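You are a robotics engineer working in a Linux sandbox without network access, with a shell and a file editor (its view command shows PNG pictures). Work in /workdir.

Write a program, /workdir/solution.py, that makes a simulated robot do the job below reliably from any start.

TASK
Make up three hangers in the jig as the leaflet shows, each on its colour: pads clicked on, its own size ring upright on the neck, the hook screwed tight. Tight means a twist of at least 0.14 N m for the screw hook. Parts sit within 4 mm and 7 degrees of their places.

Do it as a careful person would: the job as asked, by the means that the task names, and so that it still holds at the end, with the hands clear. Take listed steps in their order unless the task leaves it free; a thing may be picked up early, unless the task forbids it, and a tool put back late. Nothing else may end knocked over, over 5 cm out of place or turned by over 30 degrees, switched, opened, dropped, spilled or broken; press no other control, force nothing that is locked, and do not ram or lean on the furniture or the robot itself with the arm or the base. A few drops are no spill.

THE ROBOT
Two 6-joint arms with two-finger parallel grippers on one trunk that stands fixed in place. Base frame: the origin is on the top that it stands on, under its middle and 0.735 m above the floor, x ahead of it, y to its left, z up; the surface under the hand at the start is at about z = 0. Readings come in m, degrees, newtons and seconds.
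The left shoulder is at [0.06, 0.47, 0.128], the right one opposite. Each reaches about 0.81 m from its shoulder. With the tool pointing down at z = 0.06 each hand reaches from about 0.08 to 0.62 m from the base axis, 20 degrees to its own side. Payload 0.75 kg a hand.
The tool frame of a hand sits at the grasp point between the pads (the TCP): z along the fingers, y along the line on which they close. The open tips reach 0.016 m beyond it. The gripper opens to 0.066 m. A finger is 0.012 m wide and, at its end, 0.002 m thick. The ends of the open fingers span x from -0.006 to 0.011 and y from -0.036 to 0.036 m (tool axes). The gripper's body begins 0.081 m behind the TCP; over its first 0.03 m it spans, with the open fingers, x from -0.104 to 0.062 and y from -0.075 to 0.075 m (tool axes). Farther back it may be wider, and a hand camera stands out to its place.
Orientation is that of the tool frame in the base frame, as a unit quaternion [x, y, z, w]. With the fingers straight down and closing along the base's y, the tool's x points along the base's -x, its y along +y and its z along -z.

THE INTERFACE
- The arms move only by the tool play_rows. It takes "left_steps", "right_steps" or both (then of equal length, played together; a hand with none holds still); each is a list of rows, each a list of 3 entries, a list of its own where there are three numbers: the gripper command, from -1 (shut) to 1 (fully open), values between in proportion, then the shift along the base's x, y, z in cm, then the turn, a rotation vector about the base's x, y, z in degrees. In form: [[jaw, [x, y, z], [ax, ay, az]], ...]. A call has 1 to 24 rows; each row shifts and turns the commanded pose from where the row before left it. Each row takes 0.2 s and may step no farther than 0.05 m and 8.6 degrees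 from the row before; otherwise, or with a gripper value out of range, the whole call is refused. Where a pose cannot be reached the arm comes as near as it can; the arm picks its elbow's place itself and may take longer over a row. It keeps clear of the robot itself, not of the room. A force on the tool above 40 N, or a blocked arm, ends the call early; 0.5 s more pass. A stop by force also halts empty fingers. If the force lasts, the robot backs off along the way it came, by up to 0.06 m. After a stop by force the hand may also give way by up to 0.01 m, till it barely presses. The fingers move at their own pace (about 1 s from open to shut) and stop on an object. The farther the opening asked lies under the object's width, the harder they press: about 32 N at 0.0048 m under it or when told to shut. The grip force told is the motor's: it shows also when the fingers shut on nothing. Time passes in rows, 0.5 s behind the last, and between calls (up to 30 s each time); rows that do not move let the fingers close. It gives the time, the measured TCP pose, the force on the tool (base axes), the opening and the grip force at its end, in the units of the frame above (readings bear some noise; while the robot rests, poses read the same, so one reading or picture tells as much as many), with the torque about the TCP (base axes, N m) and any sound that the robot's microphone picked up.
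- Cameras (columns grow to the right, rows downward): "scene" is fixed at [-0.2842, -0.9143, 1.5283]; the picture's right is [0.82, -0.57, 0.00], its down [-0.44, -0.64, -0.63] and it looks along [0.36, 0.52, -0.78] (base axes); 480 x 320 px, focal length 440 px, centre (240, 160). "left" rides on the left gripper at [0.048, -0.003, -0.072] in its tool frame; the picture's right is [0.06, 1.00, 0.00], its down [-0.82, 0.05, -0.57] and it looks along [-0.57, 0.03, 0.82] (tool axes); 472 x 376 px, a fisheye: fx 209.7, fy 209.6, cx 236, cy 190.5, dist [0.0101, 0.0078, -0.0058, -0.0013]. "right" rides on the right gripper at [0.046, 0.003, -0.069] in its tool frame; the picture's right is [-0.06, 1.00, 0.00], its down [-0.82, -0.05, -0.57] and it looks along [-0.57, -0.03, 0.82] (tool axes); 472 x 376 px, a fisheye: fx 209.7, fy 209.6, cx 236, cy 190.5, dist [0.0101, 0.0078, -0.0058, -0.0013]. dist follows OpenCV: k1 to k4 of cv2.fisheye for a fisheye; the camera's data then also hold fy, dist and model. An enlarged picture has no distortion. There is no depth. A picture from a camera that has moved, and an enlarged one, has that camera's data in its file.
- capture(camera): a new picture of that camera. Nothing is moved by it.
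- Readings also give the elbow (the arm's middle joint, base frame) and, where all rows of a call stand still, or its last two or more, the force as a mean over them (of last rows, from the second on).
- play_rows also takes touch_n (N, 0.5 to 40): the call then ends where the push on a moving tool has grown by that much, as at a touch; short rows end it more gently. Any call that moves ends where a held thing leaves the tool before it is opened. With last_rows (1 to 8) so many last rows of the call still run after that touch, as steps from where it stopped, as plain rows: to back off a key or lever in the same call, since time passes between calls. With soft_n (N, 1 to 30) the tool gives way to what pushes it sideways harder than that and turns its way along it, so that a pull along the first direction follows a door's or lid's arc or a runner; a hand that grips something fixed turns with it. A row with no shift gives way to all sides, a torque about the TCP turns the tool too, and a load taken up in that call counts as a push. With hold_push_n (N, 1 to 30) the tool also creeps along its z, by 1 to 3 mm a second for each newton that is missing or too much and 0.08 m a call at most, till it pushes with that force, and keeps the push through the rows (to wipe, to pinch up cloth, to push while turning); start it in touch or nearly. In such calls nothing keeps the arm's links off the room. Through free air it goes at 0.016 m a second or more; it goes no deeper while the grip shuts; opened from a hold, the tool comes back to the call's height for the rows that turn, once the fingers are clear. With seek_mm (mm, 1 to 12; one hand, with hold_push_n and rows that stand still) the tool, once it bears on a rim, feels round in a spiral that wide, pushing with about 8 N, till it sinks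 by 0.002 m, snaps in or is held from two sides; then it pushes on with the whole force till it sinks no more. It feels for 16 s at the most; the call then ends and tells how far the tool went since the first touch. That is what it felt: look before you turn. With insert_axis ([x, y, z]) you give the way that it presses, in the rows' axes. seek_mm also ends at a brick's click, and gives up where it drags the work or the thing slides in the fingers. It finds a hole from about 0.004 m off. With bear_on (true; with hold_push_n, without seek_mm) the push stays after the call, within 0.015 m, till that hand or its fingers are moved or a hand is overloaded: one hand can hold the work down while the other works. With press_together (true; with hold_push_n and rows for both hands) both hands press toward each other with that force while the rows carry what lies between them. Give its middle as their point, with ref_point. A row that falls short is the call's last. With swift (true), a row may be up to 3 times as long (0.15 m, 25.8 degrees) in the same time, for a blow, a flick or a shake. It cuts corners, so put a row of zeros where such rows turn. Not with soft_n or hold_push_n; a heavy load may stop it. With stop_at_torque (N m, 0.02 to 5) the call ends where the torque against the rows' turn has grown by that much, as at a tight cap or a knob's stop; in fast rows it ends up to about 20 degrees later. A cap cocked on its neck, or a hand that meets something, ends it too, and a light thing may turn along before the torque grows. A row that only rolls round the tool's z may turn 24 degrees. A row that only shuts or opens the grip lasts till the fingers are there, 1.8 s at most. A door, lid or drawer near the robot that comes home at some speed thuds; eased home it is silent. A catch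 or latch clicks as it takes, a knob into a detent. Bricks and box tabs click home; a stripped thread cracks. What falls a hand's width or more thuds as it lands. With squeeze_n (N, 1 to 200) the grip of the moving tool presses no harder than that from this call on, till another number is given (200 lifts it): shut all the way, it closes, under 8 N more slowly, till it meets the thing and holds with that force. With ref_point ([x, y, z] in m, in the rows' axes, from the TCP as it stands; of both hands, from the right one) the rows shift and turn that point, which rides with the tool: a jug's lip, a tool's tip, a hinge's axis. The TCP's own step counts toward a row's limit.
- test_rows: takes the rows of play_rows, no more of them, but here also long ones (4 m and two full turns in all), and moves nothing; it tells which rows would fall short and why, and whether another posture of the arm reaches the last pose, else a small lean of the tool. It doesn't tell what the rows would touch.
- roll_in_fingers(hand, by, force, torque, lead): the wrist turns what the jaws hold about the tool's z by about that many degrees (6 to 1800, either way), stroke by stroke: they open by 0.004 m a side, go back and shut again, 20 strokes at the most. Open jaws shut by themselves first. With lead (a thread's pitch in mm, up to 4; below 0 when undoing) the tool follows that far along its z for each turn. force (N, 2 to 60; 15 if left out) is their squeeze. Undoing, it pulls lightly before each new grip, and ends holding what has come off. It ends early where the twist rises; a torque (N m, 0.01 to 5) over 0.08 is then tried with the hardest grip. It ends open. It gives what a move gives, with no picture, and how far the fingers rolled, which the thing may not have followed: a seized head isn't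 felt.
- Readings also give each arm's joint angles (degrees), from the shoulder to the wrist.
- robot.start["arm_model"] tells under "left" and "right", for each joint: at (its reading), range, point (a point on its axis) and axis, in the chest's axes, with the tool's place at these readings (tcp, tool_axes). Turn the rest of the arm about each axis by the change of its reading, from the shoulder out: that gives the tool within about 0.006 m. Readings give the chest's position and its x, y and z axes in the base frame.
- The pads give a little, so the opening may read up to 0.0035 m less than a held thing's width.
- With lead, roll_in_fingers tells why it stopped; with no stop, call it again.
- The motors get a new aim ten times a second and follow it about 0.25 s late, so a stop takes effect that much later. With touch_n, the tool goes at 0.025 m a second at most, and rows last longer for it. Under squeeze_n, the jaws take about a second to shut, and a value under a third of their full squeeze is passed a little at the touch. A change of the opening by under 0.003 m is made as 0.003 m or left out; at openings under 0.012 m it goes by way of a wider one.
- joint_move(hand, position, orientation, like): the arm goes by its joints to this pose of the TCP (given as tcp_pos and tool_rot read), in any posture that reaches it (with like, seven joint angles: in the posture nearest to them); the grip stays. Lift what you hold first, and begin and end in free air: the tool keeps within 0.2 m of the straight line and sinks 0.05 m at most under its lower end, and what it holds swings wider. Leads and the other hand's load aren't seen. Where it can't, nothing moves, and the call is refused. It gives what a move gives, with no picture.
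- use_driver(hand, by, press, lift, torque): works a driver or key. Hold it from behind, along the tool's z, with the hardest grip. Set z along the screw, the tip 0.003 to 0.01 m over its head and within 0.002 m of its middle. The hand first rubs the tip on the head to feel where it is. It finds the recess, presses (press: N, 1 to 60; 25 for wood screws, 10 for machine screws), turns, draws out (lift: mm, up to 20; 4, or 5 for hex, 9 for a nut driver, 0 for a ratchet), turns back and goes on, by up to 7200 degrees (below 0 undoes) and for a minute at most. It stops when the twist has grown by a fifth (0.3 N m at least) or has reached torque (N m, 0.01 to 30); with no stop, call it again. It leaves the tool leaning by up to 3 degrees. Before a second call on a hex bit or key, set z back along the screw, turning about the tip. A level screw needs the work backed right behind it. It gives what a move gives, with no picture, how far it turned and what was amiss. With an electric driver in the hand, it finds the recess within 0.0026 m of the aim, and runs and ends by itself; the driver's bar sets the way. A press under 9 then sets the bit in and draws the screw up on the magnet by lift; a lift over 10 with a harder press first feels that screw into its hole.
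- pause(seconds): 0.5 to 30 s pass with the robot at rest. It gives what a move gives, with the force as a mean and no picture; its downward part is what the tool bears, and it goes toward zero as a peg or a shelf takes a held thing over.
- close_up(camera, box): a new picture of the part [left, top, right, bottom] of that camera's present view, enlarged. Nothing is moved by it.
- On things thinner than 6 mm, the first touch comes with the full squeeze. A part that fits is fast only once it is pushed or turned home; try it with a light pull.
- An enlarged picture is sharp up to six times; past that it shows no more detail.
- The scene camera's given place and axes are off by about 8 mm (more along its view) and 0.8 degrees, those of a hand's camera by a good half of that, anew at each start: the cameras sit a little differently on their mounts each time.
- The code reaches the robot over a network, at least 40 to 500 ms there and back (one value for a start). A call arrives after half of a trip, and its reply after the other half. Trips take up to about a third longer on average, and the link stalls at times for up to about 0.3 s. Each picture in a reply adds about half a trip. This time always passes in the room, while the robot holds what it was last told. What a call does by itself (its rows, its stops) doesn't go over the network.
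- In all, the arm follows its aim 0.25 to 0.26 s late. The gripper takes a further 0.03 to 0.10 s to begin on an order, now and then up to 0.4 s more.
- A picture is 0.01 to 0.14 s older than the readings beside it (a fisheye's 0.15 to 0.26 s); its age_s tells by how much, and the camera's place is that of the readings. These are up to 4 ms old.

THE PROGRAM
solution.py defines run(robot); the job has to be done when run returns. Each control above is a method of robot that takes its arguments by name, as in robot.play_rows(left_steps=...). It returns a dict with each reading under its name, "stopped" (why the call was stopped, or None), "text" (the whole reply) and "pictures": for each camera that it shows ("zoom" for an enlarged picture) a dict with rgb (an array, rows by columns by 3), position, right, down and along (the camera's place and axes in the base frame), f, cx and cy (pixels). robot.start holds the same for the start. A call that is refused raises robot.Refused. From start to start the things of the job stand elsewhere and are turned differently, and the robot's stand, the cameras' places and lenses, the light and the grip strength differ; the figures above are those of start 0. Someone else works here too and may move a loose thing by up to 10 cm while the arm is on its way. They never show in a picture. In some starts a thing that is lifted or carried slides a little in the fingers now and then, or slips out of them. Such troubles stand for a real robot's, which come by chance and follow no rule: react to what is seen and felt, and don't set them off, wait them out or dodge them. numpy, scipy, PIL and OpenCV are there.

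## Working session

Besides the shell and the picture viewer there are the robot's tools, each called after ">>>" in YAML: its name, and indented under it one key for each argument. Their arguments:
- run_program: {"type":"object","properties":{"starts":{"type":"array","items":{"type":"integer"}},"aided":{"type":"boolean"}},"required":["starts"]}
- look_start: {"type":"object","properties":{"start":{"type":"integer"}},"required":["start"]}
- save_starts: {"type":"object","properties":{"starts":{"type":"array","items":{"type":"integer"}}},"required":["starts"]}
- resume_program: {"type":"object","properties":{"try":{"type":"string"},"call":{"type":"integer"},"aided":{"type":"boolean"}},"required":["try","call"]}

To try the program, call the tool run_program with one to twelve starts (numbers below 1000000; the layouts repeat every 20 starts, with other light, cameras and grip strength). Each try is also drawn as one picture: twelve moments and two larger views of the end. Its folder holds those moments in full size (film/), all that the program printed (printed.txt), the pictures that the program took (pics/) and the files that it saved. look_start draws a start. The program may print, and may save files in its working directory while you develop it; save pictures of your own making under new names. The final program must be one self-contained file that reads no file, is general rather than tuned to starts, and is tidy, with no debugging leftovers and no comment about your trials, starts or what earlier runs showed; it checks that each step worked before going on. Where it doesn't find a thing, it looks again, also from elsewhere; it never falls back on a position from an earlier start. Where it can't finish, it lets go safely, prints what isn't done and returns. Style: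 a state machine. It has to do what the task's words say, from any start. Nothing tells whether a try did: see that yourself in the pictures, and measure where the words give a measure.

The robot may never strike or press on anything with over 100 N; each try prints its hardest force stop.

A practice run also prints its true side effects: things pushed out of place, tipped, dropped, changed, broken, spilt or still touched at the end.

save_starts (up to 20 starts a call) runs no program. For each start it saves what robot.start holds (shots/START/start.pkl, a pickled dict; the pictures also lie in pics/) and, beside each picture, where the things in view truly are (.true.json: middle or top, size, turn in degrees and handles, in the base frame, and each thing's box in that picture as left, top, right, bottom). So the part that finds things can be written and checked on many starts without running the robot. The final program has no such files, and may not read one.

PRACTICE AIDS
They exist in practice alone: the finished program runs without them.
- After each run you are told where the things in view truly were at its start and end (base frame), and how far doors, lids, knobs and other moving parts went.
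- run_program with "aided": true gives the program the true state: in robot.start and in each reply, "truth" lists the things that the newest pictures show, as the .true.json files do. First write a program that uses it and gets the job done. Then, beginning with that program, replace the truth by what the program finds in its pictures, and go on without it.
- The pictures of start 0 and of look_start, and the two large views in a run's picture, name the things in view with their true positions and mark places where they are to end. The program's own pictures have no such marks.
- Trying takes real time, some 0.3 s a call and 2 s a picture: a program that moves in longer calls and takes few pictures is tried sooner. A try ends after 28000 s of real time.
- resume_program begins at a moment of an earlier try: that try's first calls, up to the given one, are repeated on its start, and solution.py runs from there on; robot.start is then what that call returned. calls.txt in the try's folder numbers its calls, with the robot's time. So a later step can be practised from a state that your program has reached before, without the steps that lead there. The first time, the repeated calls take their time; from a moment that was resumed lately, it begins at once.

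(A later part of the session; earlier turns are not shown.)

```bash
cd /workdir; cat src/k_job.py | head -520
```

```text
from j_plan import *  # DEV


# ---------------------------------------------------------------------------------------------
# The job
# ---------------------------------------------------------------------------------------------

NAMES = {YELLOW: "yellow", RED: "red", BLUE: "blue"}
THREAD_DEPTH, THREAD_PITCH = 6 * MM, 1 * MM
TWIST = 0.32
SURVEY_SPOTS = [(0, 330), (0, 200), (-110, -60), (110, -60), (110, -220), (-110, -220), (-110, -380), (110, -380),
                (-170, 90), (120, 90), (-130, 440), (110, 440), (-230, -150), (-200, 260)]

# Heights over a seat, in mm: where the way in starts, where it aims, and under which the part has entered.
ENTRIES = {"hanger": (18, -2.5, 5), "pad": (15, 0.5, 5), "ring": (24, 8.5, 12.5), "hook": (26, 3.5, 9.6)}

# How a hanger can stand in the jig: upright, fallen against a rail, or with one end up on its stop.
# Each stance is a pose on the seat, the doubt of that pose, and how much better it has to fit than upright does.
SNUG, SLACK = np.array([(0.8, 0.5, 0.1, 0.3, 0.05, 0.2), (4, 2.5, 0.7, 2.5, 0.3, 1.2)]) * (MM, MM, MM, 1, 1, 1)
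SEATED = [(np.eye(4), SNUG, 0), *((spin(X * lean), SNUG, 0.08) for lean in (-7.5, 7.5))]
END_UP = [(pose(np.array([7 * end, 0, 6]) * MM, turn(Y * -2.45 * end)), SLACK, 0.1) for end in (-1, 1)]
OUT_OF_SIGHT = pose(-Z)


class Seat:
    """Where one part belongs. holder is the seat of the hanger that carries it.

    fast tells that the part is clicked on or screwed tight; doubted, that a hanger needs a good look.
    """

    def __init__(self, name, kind, colour, offset, holder=None):
        self.name, self.kind, self.colour, self.offset = name, kind, colour, offset
        self.holder = holder or self
        self.part = None
        self.fast = self.done = self.doubted = False
        self.setbacks = self.presses = 0

    @property
    def home(self):
        """Where the seat is meant to be."""
        return self.offset if self.holder is self else self.holder.offset @ self.offset

    @property
    def place(self):
        """Where the seat is, as its hanger stands."""
        return self.offset if self.holder is self else self.holder.part.place @ self.offset

    def misfit(self, place):
        """How far, and by how many degrees, a part at that pose is off the seat."""
        if self.kind in (RING_KIND, HOOK_KIND):
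            return norm((place - self.place)[:3, 3]), angle(place[:3, 2], self.place[:3, 2])
        return min((gap(self.place @ twin, place) for twin in self.kind.twins), key=lambda off: off[1])

    def takes(self, place, distance, degrees):
        return np.less(self.misfit(place), (distance, degrees)).all()

    def nearest(self, place):
        """The right pose on the seat that is turned the least from this one."""
        return min(self.place @ self.kind.twins, key=lambda twin: gap(twin, place)[1])

    def perches(self, place):
        """The ways in which a part that was left about there may have come to sit."""
        if self.kind is HOOK_KIND:
            cocked = [about(put(place, -Z * STUB * MM), turn(turn(Z * way) @ X * 22)) for way in range(0, 360, 60)]
            return ([place @ spin(Z * yaw) for yaw in range(0, 360, 20)]
                    + [tilt @ place @ twin for tilt in cocked for twin in self.kind.twins])
        return [place] + [lifted(place, 5 * MM) @ about(self.kind.middle, turn(way * 16)) for way in (X, -X, Y, -Y)]


def make_seats():
    seats = []
    for colour, k in PATCHES.items():
        name = f"{NAMES[colour]} hanger"
        hanger = Seat(name, HANGER_KIND, colour, pose(np.array([k * PITCH, 0, PLATE_TOP]) * MM, turn(Z * 90)))
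        seats += [hanger, Seat(f"ring of the {name}", RING_KIND, colour, pose(Z * COLLAR_TOP * MM), hanger),
                  Seat(f"hook of the {name}", HOOK_KIND, ANY, pose(Z * NECK_TOP * MM), hanger)]
        seats += [Seat(f"{'left' if end > 0 else 'right'} pad of the {name}", PAD_KIND, ANY,
                       pose(np.array([end * PEG_AT, 0, ARM_TOP - CHANNEL_TOP]) * MM), hanger) for end in (-1, 1)]
    return seats


class Job:
    """The state machine. Each state is a method that returns the next one, or raises Trouble."""

    def __init__(self, robot):
        self.link = Link(robot)
        self.arms = [Arm(self.link, side) for side in SHOULDERS]
        self.seats = make_seats()
        self.holders = [seat for seat in self.seats if seat.holder is seat]
        self.scene = self.arm = self.seat = self.move = self.held = self.lost_at = self.paused = None
        self.troubles = self.surveys = 0
        self.inspected = False

    def run(self, state):
        while state:
            try:
                state = state()
            except Trouble as trouble:
                print(f"{state.__name__}: {trouble}")
                self.troubles += 1
                if self.seat:
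                    self.seat.setbacks += 1
                    self.seat.holder.doubted = True
                state = None if state == self.finish else self.recover if self.troubles < 40 else self.finish
        undone = [seat.name for seat in self.seats if not seat.done]
        print("Not done: " + ", ".join(undone) if undone else "All three hangers are made up.")

    # Things that several states do

    def room(self, *without):
        """What is in the way, with an allowance for parts that are yet to be found."""
        room = self.scene.room(*without)
        if any(kind is HANGER_KIND for kind, _ in self.scene.missing()):
            room.heights = np.maximum(room.heights, 0.11)
        return room

    def use(self, arm):
        """Parks the arm that is at work, if it is the other one."""
        if self.arm not in (arm, None):
            self.arm.travel(self.room(), park(self.arm))
        self.arm = arm

    def watch(self, spot, distance, slant=0, side=None):
        """Brings the handier camera to bear on a spot. Tells whether either could be."""
        room = self.room()
        options = [(*arm.viewpoint(room, spot, distance, slant, side), arm) for arm in self.arms]
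        cost, joints, arm = min(options, key=lambda option: option[0] + (option[2] is not self.arm))
        if np.isfinite(cost):
            self.use(arm)
            arm.travel(room, joints)
            arm.grip(WIDE)
        return np.isfinite(cost)

    def overview(self):
        return self.arm.overview(self.scene.items())

    def close_view(self, part):
        return self.arm.look(None if part.kind is HANGER_KIND else put(part.place, part.kind.hull))

    def forget(self, part):
        self.scene.parts.remove(part)
        self.lost_at = part.centre
        for seat in self.seats:
            if seat.part is part:
                seat.part, seat.done = None, False
                self.stow_riders(seat)

    def loose(self):
        return [part for part in self.scene.parts if not any(seat.part is part for seat in self.seats)]

    def riders(self, holder):
        """The seats on a hanger that have their parts."""
        return [seat for seat in self.seats if seat.holder is holder is not seat and seat.part]

    def stow_riders(self, holder):
        """What sits on a hanger leaves the jig with it, and is checked anew when that is back."""
        for seat in self.riders(holder):
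            seat.part.place, seat.done = OUT_OF_SIGHT, False

    def place_hanger(self, holder, place):
        motion = place @ inv(holder.part.place)
        for seat in [holder, *self.riders(holder)]:
            seat.part.place = tidy(motion @ seat.part.place)

    def follow_hanger(self, holder, views, stances=SEATED):
        """Fits a hanger in the jig, with the pads that are fast on it. Returns how much of it was seen."""
        hanger, best = holder.part, None
        pads = [seat for seat in self.riders(holder) if seat.kind is PAD_KIND and seat.fast]
        shapes = [(hanger.shape, np.eye(4)), *((PAD, seat.offset) for seat in pads)]
        others = self.scene.items(hanger, *(seat.part for seat in pads))
        for way, spread, handicap in stances:
            fit = Fit(views, shapes, holder.nearest(hanger.place) @ way, spread, (14, 7, 4, 3), others)
            fit.rank = fit.share - handicap
            if best is None or fit.rank > best.rank:
                best = fit
            if best.rank > 0.88:
                break
        if best.count < 30:
            return 0.0
        holder.doubted |= best.share < 0.62
        if best.share > 0.5:
            self.place_hanger(holder, best.pivot)
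        return best.share

    def is_holding(self):
        return self.arm.width > 1 * MM and abs(self.arm.width - self.move.width) < 4.5 * MM

    def feel_grip(self):
        if not self.is_holding():
            raise Trouble(f"the {self.move.part.kind.name} is not in the fingers")

    def look_in_hand(self):
        """Notes how the part sits in the fingers, between which it may have slid. Returns the fit."""
        part = self.move.part
        self.feel_grip()
        part.place = expected = self.arm.tool @ self.held
        view = self.close_view(part)
        axes = view.tool[:3, :3]
        fit = self.scene.match(view, part, [expected], np.array([2, 0.7, 2]) * MM, (3, 5, 3), 3 * MM, axes=axes)
        if fit.score < part.kind.least_share + 0.2:
            slid = [about(put(view.tool, TIP), turn(axes[:, 1] * tilt)) @ expected for tilt in range(-30, 31, 10)]
            wider = self.scene.match(view, part, slid, np.array([5, 1, 5]) * MM, (5, 8, 5), 7 * MM, axes=axes)
            doubt = 0.05 + gap(wider.place, expected)[1] / 300 + 0.1 * (part.kind is HOOK_KIND)
            fit = wider if wider.good and wider.score - doubt > fit.score else fit
        part.place = fit.place if fit.good else expected
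        self.held = inv(view.tool) @ part.place
        return fit

    def let_go(self):
        arm = self.arm
        arm.grip(min(arm.width + 0.012, WIDE))
        self.held = None
        arm.slide(backed(arm.tool, APPROACH))

    # States: getting to know the place

    def calibrate(self):
        for arm in self.arms:
            calibrate_camera(arm)
        for arm in self.arms:
            calibrate_joints(arm)
            arm.follow([park(arm)])
        self.scene = Scene(self.arms)
        return self.survey

    def survey(self):
        """Looks over the table, again and again from other places, till no part is missing."""
        spots = [np.array([x, y, BOARD_TOP]) * MM for x, y in SURVEY_SPOTS]
        if self.lost_at is not None:
            self.search_seats()
            spots = sorted([self.lost_at * (X + Y) + Z * BOARD_TOP * MM, *spots],
                           key=lambda spot: norm(spot - self.lost_at))
        self.surveys += 1
        for distance, slant, offset in ((0.28, 0, 0), (0.24, 24, 0.08), (0.3, 30, -0.08)):
            for spot in spots:
                if not self.scene.missing():
                    return self.choose
                spot = spot + turn(Z * 55 * self.surveys) @ X * offset
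                on_jig = self.lost_at is not None and abs(spot[1]) < 0.25
                if self.watch(spot, distance, slant):
                    self.scene.search(self.arm, spot, (14 * MM, 42 * MM) if on_jig else (14 * MM,))
        return self.choose

    def search_seats(self):
        """A part that was lost near its seat may have come to rest on it."""
        for seat in self.seats:
            if (seat.holder is not seat and seat.holder.part and not seat.part
                    and self.scene.lacks(seat.kind, seat.colour) and norm(seat.place[:3, 3] - self.lost_at) < 0.07
                    and self.watch(put(seat.place, seat.kind.middle), 0.22, 36)):
                self.follow_hanger(seat.holder, [self.overview()])
                places = [place for height in (3, 15) for place in seat.perches(lifted(seat.place, height * MM))]
                part = self.scene.examine(self.arm, seat.kind, seat.colour, places)
                if part and part.top_known and seat.takes(part.place, 9 * MM, 10):
                    seat.part, seat.fast = part, seat.kind is RING_KIND

    def make_room(self):
        """Moves aside the small parts that would be hard to get at once the jig is full."""
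        full = Room([(seat.kind.shapes[seat.colour], seat.home) for seat in self.seats], self.scene.ground)
        for part in self.loose():
            if part.chances_to_shift and (ease(self.arms, full, part)
                                          > ease(self.arms, self.scene.room(part), part) + 2 * REGRIP):
                part.chances_to_shift -= 1
                self.move = plan_move(self.arms, self.scene, [part])
                if self.move:
                    return self.approach
            part.chances_to_shift = 0
        return self.choose

    def read_ring(self):
        """Reads the lettering of a ring, which tells its top from its bottom."""
        ring = self.move.part
        standing = abs(ring.place[2, 2]) > 0.6
        for side in (None, 0, 120, 240, 60, 180, 300):
            if self.watch(ring.centre, 0.18, 48 if standing else 0 if side is None else 24, side):
                self.overview()
                view = self.close_view(ring)
                if not self.scene.match(view, ring, [ring.place], 3 * MM, 8, 5 * MM, True).good:
                    self.forget(ring)
                    return self.survey
                self.scene.read_top(view, ring)
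                if ring.top_known:
                    return self.choose
        ring.top_known = True
        return self.choose

    def choose(self):
        """Takes the next step of the leaflet: hangers, then pads, then rings, then hooks."""
        if any(part.chances_to_shift for part in self.loose()):
            return self.make_room
        if self.paused:
            return self.resume
        for holder in self.holders:
            if holder.part and holder.doubted and holder.setbacks < 8:
                self.seat = holder
                return self.review
        seats = [seat for seat in self.seats
                 if not seat.done and seat.setbacks < 8 and (seat.holder is seat or seat.holder.part)]
        if not seats:
            return self.inspect
        self.seat = seat = min(seats, key=lambda seat: (KINDS.index(seat.kind), -round(seat.place[1, 3], 1),
                                                        -seat.place[0, 3]))
        if seat.part:
            return self.check
        parts = [part for part in self.loose() if part.kind is seat.kind and part.colour == seat.colour]
        if not parts:
            seat.setbacks += 3
            return self.survey
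        goals = seat.place[None]
        if seat.kind is HOOK_KIND:
            yaws = range(0, 180, 180 if seat.setbacks < 3 else 15)
            goals = np.array([lifted(seat.place, THREAD_DEPTH) @ spin(Z * yaw) for yaw in yaws])
        self.move = plan_move(self.arms, self.scene, parts, goals) or self.clearing(parts)
        seat.setbacks += 0.5
        return self.approach if self.move.part.top_known else self.read_ring

    def clearing(self, parts):
        """A move that takes a loose part, or else a hanger, away from those that cannot be got at."""
        for other in self.loose():
            if other not in parts and min(norm(other.centre - part.centre) for part in parts) < 0.09:
                move = plan_move(self.arms, self.scene, [other])
                if move:
                    return move
        lifts = [(plan_lift(self.arms, self.scene, holder.part, [seat.part for seat in self.riders(holder)], part),
                  holder) for holder in self.holders if holder.part for part in parts]
        if not any(np.isfinite(move.cost) for move, _ in lifts):
            self.forget(parts[0])
            raise Trouble(f"there is no way to fetch the {self.seat.name}")
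        self.seat.setbacks += 1
        move, self.seat = min(lifts, key=lambda lift: lift[0].cost)
        self.seat.part, self.seat.done = None, False
        return move

    # States: fetching a part

    def approach(self):
        move, part, arm = self.move, self.move.part, self.move.arm
        self.use(arm)
        arm.opening = min(move.width + 0.014, WIDE)
        arm.travel(self.room(), arm.kinematics.joints(backed(part.place @ move.grip, APPROACH + 5 * MM)))
        expected, view = part.place, self.overview()
        view = view if part.kind is HANGER_KIND else self.close_view(part)
        places = [expected]
        if part.kind is PAD_KIND and abs(expected[2, 2]) > 0.8:
            places.append(expected @ about(part.kind.middle, turn(X * 180)))
        if not self.scene.match(view, part, places, 3 * MM, 6, 5 * MM, True).good:
            self.forget(part)
            return self.survey
        room, tool = self.scene.room(part), lifted(part.place @ move.grip, 1.5 * MM)
        if gap(expected, part.place)[0] > 8 * MM or np.isinf(strain(arm, room, tool, move.width)):
            return self.choose
        if not room.admits(tool, arm.opening, 2 * MM, 0):
            arm.grip(move.width + 7 * MM)
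        return self.grasp

    def grasp(self):
        move, part, arm = self.move, self.move.part, self.arm
        move.origin, tool = part.place, part.place @ move.grip
        if not (arm.slide(backed(tool, 0.012)) and arm.slide(tool, 0.004)):
            raise Trouble("the fingers ran into something")
        arm.pinch()
        self.feel_grip()
        held = inv(arm.tool) @ part.place
        self.held = pose(-Y * (held @ move.grip)[1, 3]) @ held
        if part.kind is HANGER_KIND and move.final:
            self.stow_riders(self.seat)
        arm.slide(lifted(arm.tool, APPROACH))
        if self.look_in_hand().score < part.kind.least_share - 0.2 and self.troubles < 12:
            self.lay_down()
            self.forget(part)
            raise Trouble(f"the {part.kind.name} does not hang as it was taken")
        return self.hold_aside if move.frees else self.carry

    def hold_aside(self):
        """Keeps a hanger up out of the way, and leaves the table to the other hand."""
        move, hanger, arm = self.move, self.move.part, self.arm
        room, spot = self.scene.room(hanger), arm.kinematics.tool(park(arm))[:3, 3]
        postures = arm.kinematics.joints(np.array([pose(spot, turn(Z * yaw) @ arm.tool[:3, :3])
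                                                   for yaw in range(0, 360, 15)]))
        arm.travel(room, postures[np.argmax(leeway(postures).clip(None, 15) - np.abs(postures - arm.joints).max(1) / 20)],
                   put(self.held, hanger.kind.points))
        self.feel_grip()
        hanger.place = arm.tool @ self.held
        self.paused = self.arms, self.seat, move, self.held
        self.arms, self.arm, self.held = [other for other in self.arms if other is not arm], None, None
        move.frees.chances_to_shift = 2
        return self.choose

    def resume(self):
        """Goes on with the hanger that was held aside."""
        self.use(self.paused[2].arm)
        self.arms, self.seat, self.move, self.held = self.paused
        self.paused = None
        self.feel_grip()
        return self.carry

    def carry(self):
        """Brings the part over its goal, and looks at both."""
        move, part, arm = self.move, self.move.part, self.arm
        room = self.scene.room(part)
        goals = move.goal @ part.kind.twins
        costs = strain(arm, room, lifted(goals, 3 * MM) @ inv(self.held), move.width)
        if np.isinf(costs.min()):
            raise Trouble("the grip does not suit the goal")
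        move.goal = goals[np.argmin(costs)]
        arm.travel(room, arm.kinematics.joints(lifted(move.goal, 0.03) @ inv(self.held)),
                   put(self.held, part.kind.points))
        return self.insert if move.final else self.put_down

    def put_down(self):
        part, goal, arm = self.move.part, self.move.goal, self.arm
        self.look_in_hand()
        tool = goal @ inv(self.held)
        arm.slide(lifted(tool, 0.012))
        arm.slide(lifted(tool, -1 * MM), 0.004)
        self.feel_grip()
        part.place = part.kind.settled(goal, self.scene.ground) if aslant(goal) else goal
        self.let_go()
        return self.choose

    # States: fitting it

    def sight_seat(self):
        """Looks at the seat and at the part in the hand. Returns the tool pose that joins them."""
        seat, part = self.seat, self.move.part
        part.place = self.arm.tool @ self.held
        view = self.overview()
        close = self.look_in_hand().view
        if seat.holder is not seat:
            self.follow_hanger(seat.holder, [view, close])
        yaw = heading((inv(seat.place) @ self.move.goal)[:3, 0])
        return seat.place @ spin(Z * yaw) @ inv(self.held)

    def insert(self):
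        """Dips the part towards its seat, each time a little elsewhere, till it enters."""
        seat, part, arm = self.seat, self.move.part, self.arm
        start, aim, entered = np.multiply(ENTRIES[part.kind.name], MM)
        self.link.sounds.clear()
        blocked = 0
        for attempt in range(24):
            home, axis = self.sight_seat(), seat.place[:3, 2]
            offset = turn(Z * 137.5 * attempt) @ X * 0.55 * MM * math.sqrt(max(attempt - 1, 0))
            hover = pose(offset + axis * start) @ home
            arm.slide(hover)
            if self.height_over_seat() > start + 4 * MM:
                blocked += 1
            else:
                arm.slide(pose(offset + axis * aim - arm.drift(hover)) @ home, 0.004)
                if self.link.heard("snap") or self.has_sunk_to(entered):
                    break
            arm.slide(pose(axis * (start + 8 * MM)) @ home)
            arm.anchor()
            if blocked > 2 + attempt / 2:
                raise Trouble(f"something is in the way of the {seat.name}")
        else:
            raise Trouble(f"the {part.kind.name} does not enter")
        if part.kind is RING_KIND:
            arm.slide(pose(axis * 1.5 * MM) @ home, 0.004)
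        elif part.kind is PAD_KIND:
            arm.shift(-axis * 5 * MM)
            arm.play([arm.neutral])
        yaw = heading((inv(seat.place) @ part.place)[:3, 0])
        part.place = seat.place @ pose(Z * THREAD_DEPTH * (part.kind is HOOK_KIND), turn(Z * yaw))
        seat.part, seat.fast = part, part.kind in (HANGER_KIND, RING_KIND) or self.link.heard("snap")
        for rider in self.riders(seat):
            rider.part.place = rider.place
        self.let_go()
        return self.check

    def height_over_seat(self):
        self.feel_grip()
        return put(inv(self.seat.place) @ self.arm.tool, self.held[:3, 3])[2]

    def has_sunk_to(self, height):
        """Whether the hand is low enough, and the part has not just slid or tipped between the fingers."""
        if self.height_over_seat() > height:
            return False
        self.look_in_hand()
        part = self.move.part
        return self.height_over_seat() < height and self.seat.takes(part.place, 2 * height, part.kind.slack + 4)

    def sight_part(self):
        """Finds the part on its seat, from where the arm is or else from other places."""
        seat, part = self.seat, self.seat.part
        for side in (None, 180, 120, 240, 0):
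            if side is not None and not self.watch(part.centre, 0.22, 48 if part.kind is HOOK_KIND else 24, side):
                continue
            seen = self.follow_hanger(seat.holder, [self.overview()])
            if part.kind is HANGER_KIND:
                seat.doubted |= seen < 0.7
                return True
            view = self.close_view(part)
            if self.scene.match(view, part, seat.perches(part.place), 2 * MM, (2, 2, 8), 5 * MM).good:
                return True
        return False

    def check(self):
        """Sees how the part sits, and what is left to do about it."""
        seat, part = self.seat, self.seat.part
        seen = self.sight_part() and seat.misfit(part.place)[0] < (16 if part.kind is HOOK_KIND else 10) * MM
        if not (seen or seat.fast and part.kind in (PAD_KIND, HOOK_KIND)):
            self.forget(part)
            raise Trouble(f"the {seat.name} is not where it was put")
        if not seat.holder.takes(seat.holder.part.place, 3.5 * MM, 3.5) and seat.setbacks < 6:
            seat.setbacks += 0.5
            seat.holder.doubted = True
            return self.choose
        if not seat.fast and part.kind is HOOK_KIND and seat.takes(part.place, 10 * MM, 10):
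            return self.screw
        if not seat.takes(part.place, 3.5 * MM + MM * (not seat.fast), part.kind.slack):
            distance, degrees = seat.misfit(part.place)
            if part.kind is RING_KIND or not seat.fast:
                seat.part = None
            raise Trouble(f"the {seat.name} is off by {distance / MM:.1f} mm and {degrees:.0f} degrees")
        if not seat.fast:
            return self.press
        seat.done = True
        return self.choose

    def press(self):
        """Presses a pad home with the shut fingertips."""
```

```bash
cd /workdir; sed -n 520,700p src/k_job.py; cat src/j_plan.py
```

```text
        """Presses a pad home with the shut fingertips."""
        seat, pad = self.seat, self.seat.part
        room = self.room()
        top = put(seat.place, Z * (PAD_TOP + 5) * MM)
        tools = np.array([pose(top, pointing(yaw, lean)) @ pose(-TIP)
                          for yaw in range(0, 360, 15) for lean in (0, 8, 16, 24)])
        tools = lifted(tools, 4 * MM)
        costs = np.array([strain(arm, room, tools, 0) + (arm is not self.arm) for arm in self.arms])
        costs += np.array([np.abs(arm.kinematics.joints(tools) - arm.joints).max(1) / 300 for arm in self.arms])
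        if np.isinf(costs.min()):
            raise Trouble("the pad is out of reach")
        arm, tool = np.unravel_index(np.argmin(costs), costs.shape)
        arm, tool = self.arms[arm], tools[tool]
        self.use(arm)
        arm.travel(room, arm.kinematics.joints(lifted(tool, 0.025)))
        arm.grip(0.003)
        arm.slide(tool, 0.006)
        self.link.sounds.clear()
        idle = arm.reading("ft_force")[2]
        for _ in range(20):
            if not arm.shift(-Z * 6 * MM) or self.link.heard("snap"):
                break
            push, astray = arm.reading("ft_force")[2] - idle, put(arm.tool, TIP) - top
            if push > 36 or push > 15 and (astray[2] > 3 * MM or norm(astray[:2]) > 9 * MM):
                break
        seat.fast = self.link.heard("snap")
        arm.slide(lifted(tool, 0.035))
        arm.grip(0.045)
        if not seat.fast:
            seat.presses += 1
            if seat.presses % 2 == 0:
                seat.part = None
            raise Trouble("the pad did not click")
        pad.place = seat.nearest(pad.place)
        return self.check

    def screw(self):
        """Turns a hook by its loop, half a turn at a time, till the twist has risen."""
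        seat, hook = self.seat, self.seat.part
        room = self.scene.room(hook)
        arm = min(self.arms, key=lambda arm: crown(arm, room, hook)[0] + 8 * (arm is not self.arm))
        self.use(arm)
        arm.opening = 0.025
        yaw, height = heading((inv(seat.place) @ hook.place)[:3, 0]), put(inv(seat.place), hook.place[:3, 3])[2]
        for stroke in range(17):
            hook.place = seat.place @ pose(Z * max(height, 0), turn(Z * yaw))
            if seat.fast:
                seat.holder.doubted = True
                return self.choose
            tool = crown(arm, room, hook)[1]
            if tool is None:
                raise Trouble("the hook is out of reach")
            if stroke == 0:
                arm.travel(self.room(), arm.kinematics.joints(lifted(tool, 0.03)))
                self.follow_hanger(seat.holder, [self.overview()])
            arm.follow([arm.kinematics.joints(lifted(tool, 0.025))])
            arm.slide(tool, 0.006)
            arm.grip(0.005)
            before = arm.joints[5]
            seat.fast = arm.twist(min(188, JOINT_HIGH[5] - before), TWIST, 8 * MM)
            turned = arm.joints[5] - before - 8
            across = heading(inv(seat.place)[:3, :3] @ arm.tool[:3, 1]) + 90 + 5
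            turned -= wrap(across - (yaw - turned), 180)
            yaw, height = yaw - turned, height - THREAD_PITCH * turned / 360
            arm.grip(0.025)
            arm.slide(lifted(arm.tool, 0.025))
            arm.anchor()
        raise Trouble("the hook does not get tight")

    def review(self):
        """Takes a good look at how a hanger stands, from more places the less the first shows."""
        holder, views, seen = self.seat, [], 0
        for slant, side in ((44, 180), (0, None), (36, 120), (36, 240)):
            if seen < 0.78 - 0.04 * len(views) and self.watch(put(holder.place, Z * 0.06), 0.24, slant, side):
                views.append(self.overview())
                seen = self.follow_hanger(holder, views, SEATED + END_UP)
        if seen <= 0.5:
            self.forget(holder.part)
            raise Trouble(f"the {holder.name} is not in the jig")
        holder.doubted = not holder.takes(holder.part.place, 3.5 * MM, 3.5)
        holder.done = not holder.doubted
        return self.choose if holder.done else self.straighten

    def straighten(self):
        """Takes a hanger that is askew in the jig by its arch, brings it over its slot and sets it down."""
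        holder, hanger = self.seat, self.seat.part
        holder.setbacks += 1
        upright = holder.nearest(hanger.place)
        costs = grip_costs(self.arms, self.scene.room(hanger), HANGER_KIND, np.array([upright, hanger.place])).sum(0)
        costs += HANGER_KIND.costs + [[arm is not self.arm] for arm in self.arms]
        if np.isinf(costs.min()):
            raise Trouble("the hanger cannot be got at")
        arm, grip = np.unravel_index(np.argmin(costs), costs.shape)
        arm, grip = self.arms[arm], HANGER_KIND.grips[grip]
        self.use(arm)
        arm.opening = 0.026
        arm.travel(self.room(), arm.kinematics.joints(backed(hanger.place @ grip, APPROACH)))
        self.overview()
        arm.slide(hanger.place @ grip, 0.006)
        arm.pinch()
        askew = inv(upright) @ hanger.place
        arm.slide(upright @ pose(Z * (askew[2, 3] + MM), turn(Y * turn_of(askew)[1])) @ grip, 0.002)
        arm.slide(lifted(upright @ grip, -2 * MM), 0.002)
        self.place_hanger(holder, upright)
        self.let_go()
        return self.review

    # States: mishaps, and the end

    def recover(self):
        """Frees the hand. What it holds is set down; what it has lost is looked for."""
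        if self.scene is None:
            return self.calibrate if self.troubles < 3 else self.finish
        arm = self.arm
        if arm is None:
            return self.choose
        if self.held is not None and self.is_holding():
            return self.unload
        if self.held is not None:
            self.move.part.place = arm.tool @ self.held
            self.forget(self.move.part)
            self.held = None
        arm.grip(min(max(arm.opening, arm.width + 0.012), WIDE))
        arm.withdraw(self.room())
        return self.survey if self.scene.missing() and self.lost_at is not None else self.choose

    def unload(self):
        """Finds the part in the hand a place to rest; failing that, lowers it where it is."""
        move, part, arm = self.move, self.move.part, self.arm
        room = self.scene.room(part)
        arm.withdraw(room)
        rests = np.array([*rest_places(room, self.scene.ground, part.kind, len(REST_SPOTS)), move.origin])
        costs = strain(arm, room, lifted(rests[:, None] @ part.kind.twins, 3 * MM) @ inv(self.held), move.width)
        costs[-1] += 2 * REGRIP
        if np.isfinite(costs).any() and move.unloadings < 2:
            move.unloadings += 1
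            move.goal, move.final = rests[np.argmin(costs.min(1))], False
            return self.carry
        self.lay_down()
        self.forget(part)
        return self.survey

    def lay_down(self):
        arm, part = self.arm, self.move.part
        drop = self.scene.room(part).headroom(arm.tool, put(self.held, part.kind.points), 0)
        arm.follow(arm.line(arm.tool, lifted(arm.tool, -float(drop))), touch_n=12)
        part.place = arm.tool @ self.held
        self.let_go()

    def inspect(self):
        """Looks once more at every hanger, as work on one can disturb another."""
        if self.inspected:
            return self.finish
        self.inspected = True
        for holder in self.holders:
            holder.doubted = True
        return self.choose

    def finish(self):
        if self.paused:
            self.resume()
        if self.held is not None:
            self.lay_down()
        if self.arm:
            self.arm.withdraw(self.room())
            self.use(None)


def run(robot):
    job = Job(robot)
    job.run(job.calibrate)
from i_find import *  # DEV


# ---------------------------------------------------------------------------------------------
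# Choosing an arm and a grip, and a place to set a part down where one grip will not do
# ---------------------------------------------------------------------------------------------

APPROACH = 0.035
REGRIP = 4.0
REST_SPOTS = np.array([(-222, 0), (-222, -90), (-222, 90), (-60, -230), (40, -250), (-90, -330), (0, 240), (10, -350),
                       (-222, -200), (0, 330), (-225, 200), (-235, -300)]) * MM
ASLANT = spin(X * 30)
PROPS = [*(((-BOARD[0] - 10.6, y, 0), 90) for y in range(-330, 271, 30)),
         *(((end * 95.3, y, BOARD_TOP), end * 90) for end in (-1, 1) for y in RACK)]


def strain(arm, room, tools, width):
    """How ill each tool pose suits the arm for taking or leaving a thing that wide; inf where it cannot."""
    flat = tools.reshape(-1, 4, 4)
    costs = np.full(len(flat), np.inf)
    chosen = np.flatnonzero(flat[:, 2, 2] < -0.1)
    ways = np.stack([flat[chosen], backed(flat[chosen], APPROACH), lifted(flat[chosen], APPROACH)])
    joints = arm.kinematics.joints(ways)
    slack = leeway(joints).min(0)
    for first in range(0, len(chosen), 2000):
        batch = first + np.flatnonzero(slack[first:first + 2000] > 1)
        for way, margin, under in ((0, 1 * MM, 0), (1, 3 * MM, 2 * MM), (2, 3 * MM, 2 * MM)):
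            batch = batch[arm.clear(room, joints[way, batch], width + 7 * MM, margin, under)]
        roomy = arm.clear(room, joints[0, batch], width + 14 * MM, 4 * MM, 0)
        lean = np.degrees(np.arccos(-flat[chosen[batch], 2, 2].clip(-1, 1)))
        stretch = (62 - joints[:, batch, 2].min(0)).clip(0)
        costs[chosen[batch]] = (lean / 35) ** 2 + 2 * ~roomy + 4 / (1 + slack[batch] / 2) + (stretch / 8) ** 2
    return costs.reshape(tools.shape[:-2])


def grip_costs(arms, room, kind, places):
    """The strain for each place of a part, each arm and each grip."""
    costs = np.empty((len(places), len(arms), len(kind.grips)))
    for (n, arm), width in itertools.product(enumerate(arms), np.unique(kind.widths)):
        chosen = kind.widths == width
        costs[:, n, chosen] = strain(arm, room, places[:, None] @ kind.grips[chosen], width)
    return costs


def aslant(places):
    return np.isclose(places[..., 2, 2], ASLANT[2, 2])


def propped_places(room, ground):
    """Poses of a pad on its side, in which the board's edge or the rack keeps it from rolling onto its dome."""
    places = [PAD_KIND.laid(turn(Z * yaw) @ turn(X * 90), np.multiply(spot, MM)) for spot, yaw in PROPS]
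    return [place for place in places
            if (room.level(put(place, PAD_KIND.points), 0.012) == ground.level(put(place, PAD_KIND.points), 0.012)).all()]


def rest_places(room, ground, kind, spots=5):
    """Poses in which a part can be left on free and level spots. A pad may be left to tip onto its feet."""
    places = []
    for spot in REST_SPOTS:
        level = float(ground.level(spot))
        free = []
        for rest in kind.rests[:2] + [ASLANT] * (kind is PAD_KIND):
            span = 360 // len(kind.twins) if abs(rest[2, 2]) > 0.99 else 360
            for yaw in range(0, span, 30):
                place = kind.laid(turn(Z * yaw) @ rest[:3, :3], np.append(spot, level))
                points = put(place, kind.points)
                if room.level(points, 0.02).max() < level + MM and ground.level(points).min() > level - MM:
                    free.append(place)
        places += [free] * bool(free)
    return np.reshape(sum(places[:spots], propped_places(room, ground) if kind is PAD_KIND else []), (-1, 4, 4))


def ease(arms, room, part):
    """The least strain with which a part can be taken."""
    return (grip_costs(arms, room, part.kind, part.place[None]) + part.kind.costs).min()


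class Move:
    """One part taken with one grip, to be left at a goal: its seat if final, else a place to rest.

    frees is the part, if any, that is to be moved aside while this one is in the air.
    """

    def __init__(self, cost, part, arm, grip, goal, final):
        self.cost, self.part, self.arm, self.goal, self.final = cost, part, arm, goal, final
        self.grip, self.width = part.kind.grips[grip], part.kind.widths[grip]
        self.origin, self.unloadings, self.frees = part.place, 0, None


def plan_move(arms, scene, parts, goals=np.zeros((0, 4, 4))):
    """The best next move to bring one of the parts to one of the goals.

    Without goals, the part is only to be got out of the way. None if there is no move.
    A grip on bare wire will do to move a part aside, but is too unsteady for fitting it.
    """
    kind, room = parts[0].kind, scene.room(*parts)
    takes = np.array([grip_costs(arms, scene.room(part), kind, part.place[None])[0] for part in parts]) + kind.costs

    def with_twins(costs):
        return np.min([costs[..., alike] for alike in kind.alike], 0)

    def best(places, leaves, final):
        if not len(places):
            return Move(np.inf, parts[0], None, 0, None, final)
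        totals = takes[:, None] + leaves
        part, place, arm, grip = np.unravel_index(np.argmin(totals), totals.shape)
        return Move(totals.min(), parts[part], arms[arm], grip, places[place], final)

    leaves = with_twins(grip_costs(arms, room, kind, goals)) + np.where(kind.widths < 5 * MM, np.inf, 0)
    move = best(goals, leaves, True)
    if move.cost > takes.min() + REGRIP + 2 + leaves.min(initial=np.inf) or not np.isfinite(move.cost):
        rests = rest_places(scene.room(), scene.ground, kind)
        retakes = grip_costs(arms, room, kind, rests)
        stops = values = with_twins(retakes) + REGRIP * aslant(rests)[:, None, None]
        onward = leaves.min(0, initial=np.inf)
        for _ in range(3 * bool(len(goals))):
            values = stops + (retakes + kind.costs + onward).min((1, 2), keepdims=True) + REGRIP
            onward = np.minimum(onward, values.min(0, initial=np.inf))
        move = min(move, best(rests, values, False), key=lambda option: option.cost)
    return move if np.isfinite(move.cost) else None


def plan_lift(arms, scene, hanger, riders, part):
    """A move that takes a hanger out of the jig, so that the other hand can get at a part beside it."""
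    costs = grip_costs(arms, scene.room(hanger), HANGER_KIND, hanger.place[None])[0] + HANGER_KIND.costs
    costs += [[ease([helper], scene.room(part, hanger, *riders), part)] for helper in arms[::-1]]
    arm, grip = np.unravel_index(np.argmin(costs), costs.shape)
    move = Move(costs.min(), hanger, arms[arm], grip, hanger.place, True)
    move.frees = part
    return move


def crown(arm, room, hook):
    """The cost and the tool pose for turning a hook: the slot between the fingers over the top of its loop."""
    top = put(hook.place, Z * (LOOP_AT + LOOP_RADIUS) * MM)
    outward = unit((top - arm.kinematics.shoulder[:3, 3]) * (X + Y))
    for lean in range(0, 41, 2):
        along = turn(np.cross(outward, Z) * lean) @ -Z
        closing = unit(np.cross(along, hook.place[:3, 0]))
        tools = np.array([pose(top - along * 8 * MM, np.column_stack([np.cross(y, along), y, along]))
                          for y in (closing, -closing)])
        joints = arm.kinematics.joints(tools)
        first = np.argmin(np.where(joints[:, 5] < JOINT_LOW[5], np.inf, joints[:, 5]))
        stroke = np.linspace(joints[first], joints[first] * (1 - JOINT[5]) + JOINT[5] * JOINT_HIGH[5], 12)
        raised = arm.kinematics.joints(lifted(tools[first], APPROACH))
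        if joints[first, 2] > 62 and leeway(raised) > -1 and arm.clear(room, stroke, 0.025, 2 * MM).all():
            return lean, tools[first]
    return np.inf, None
```

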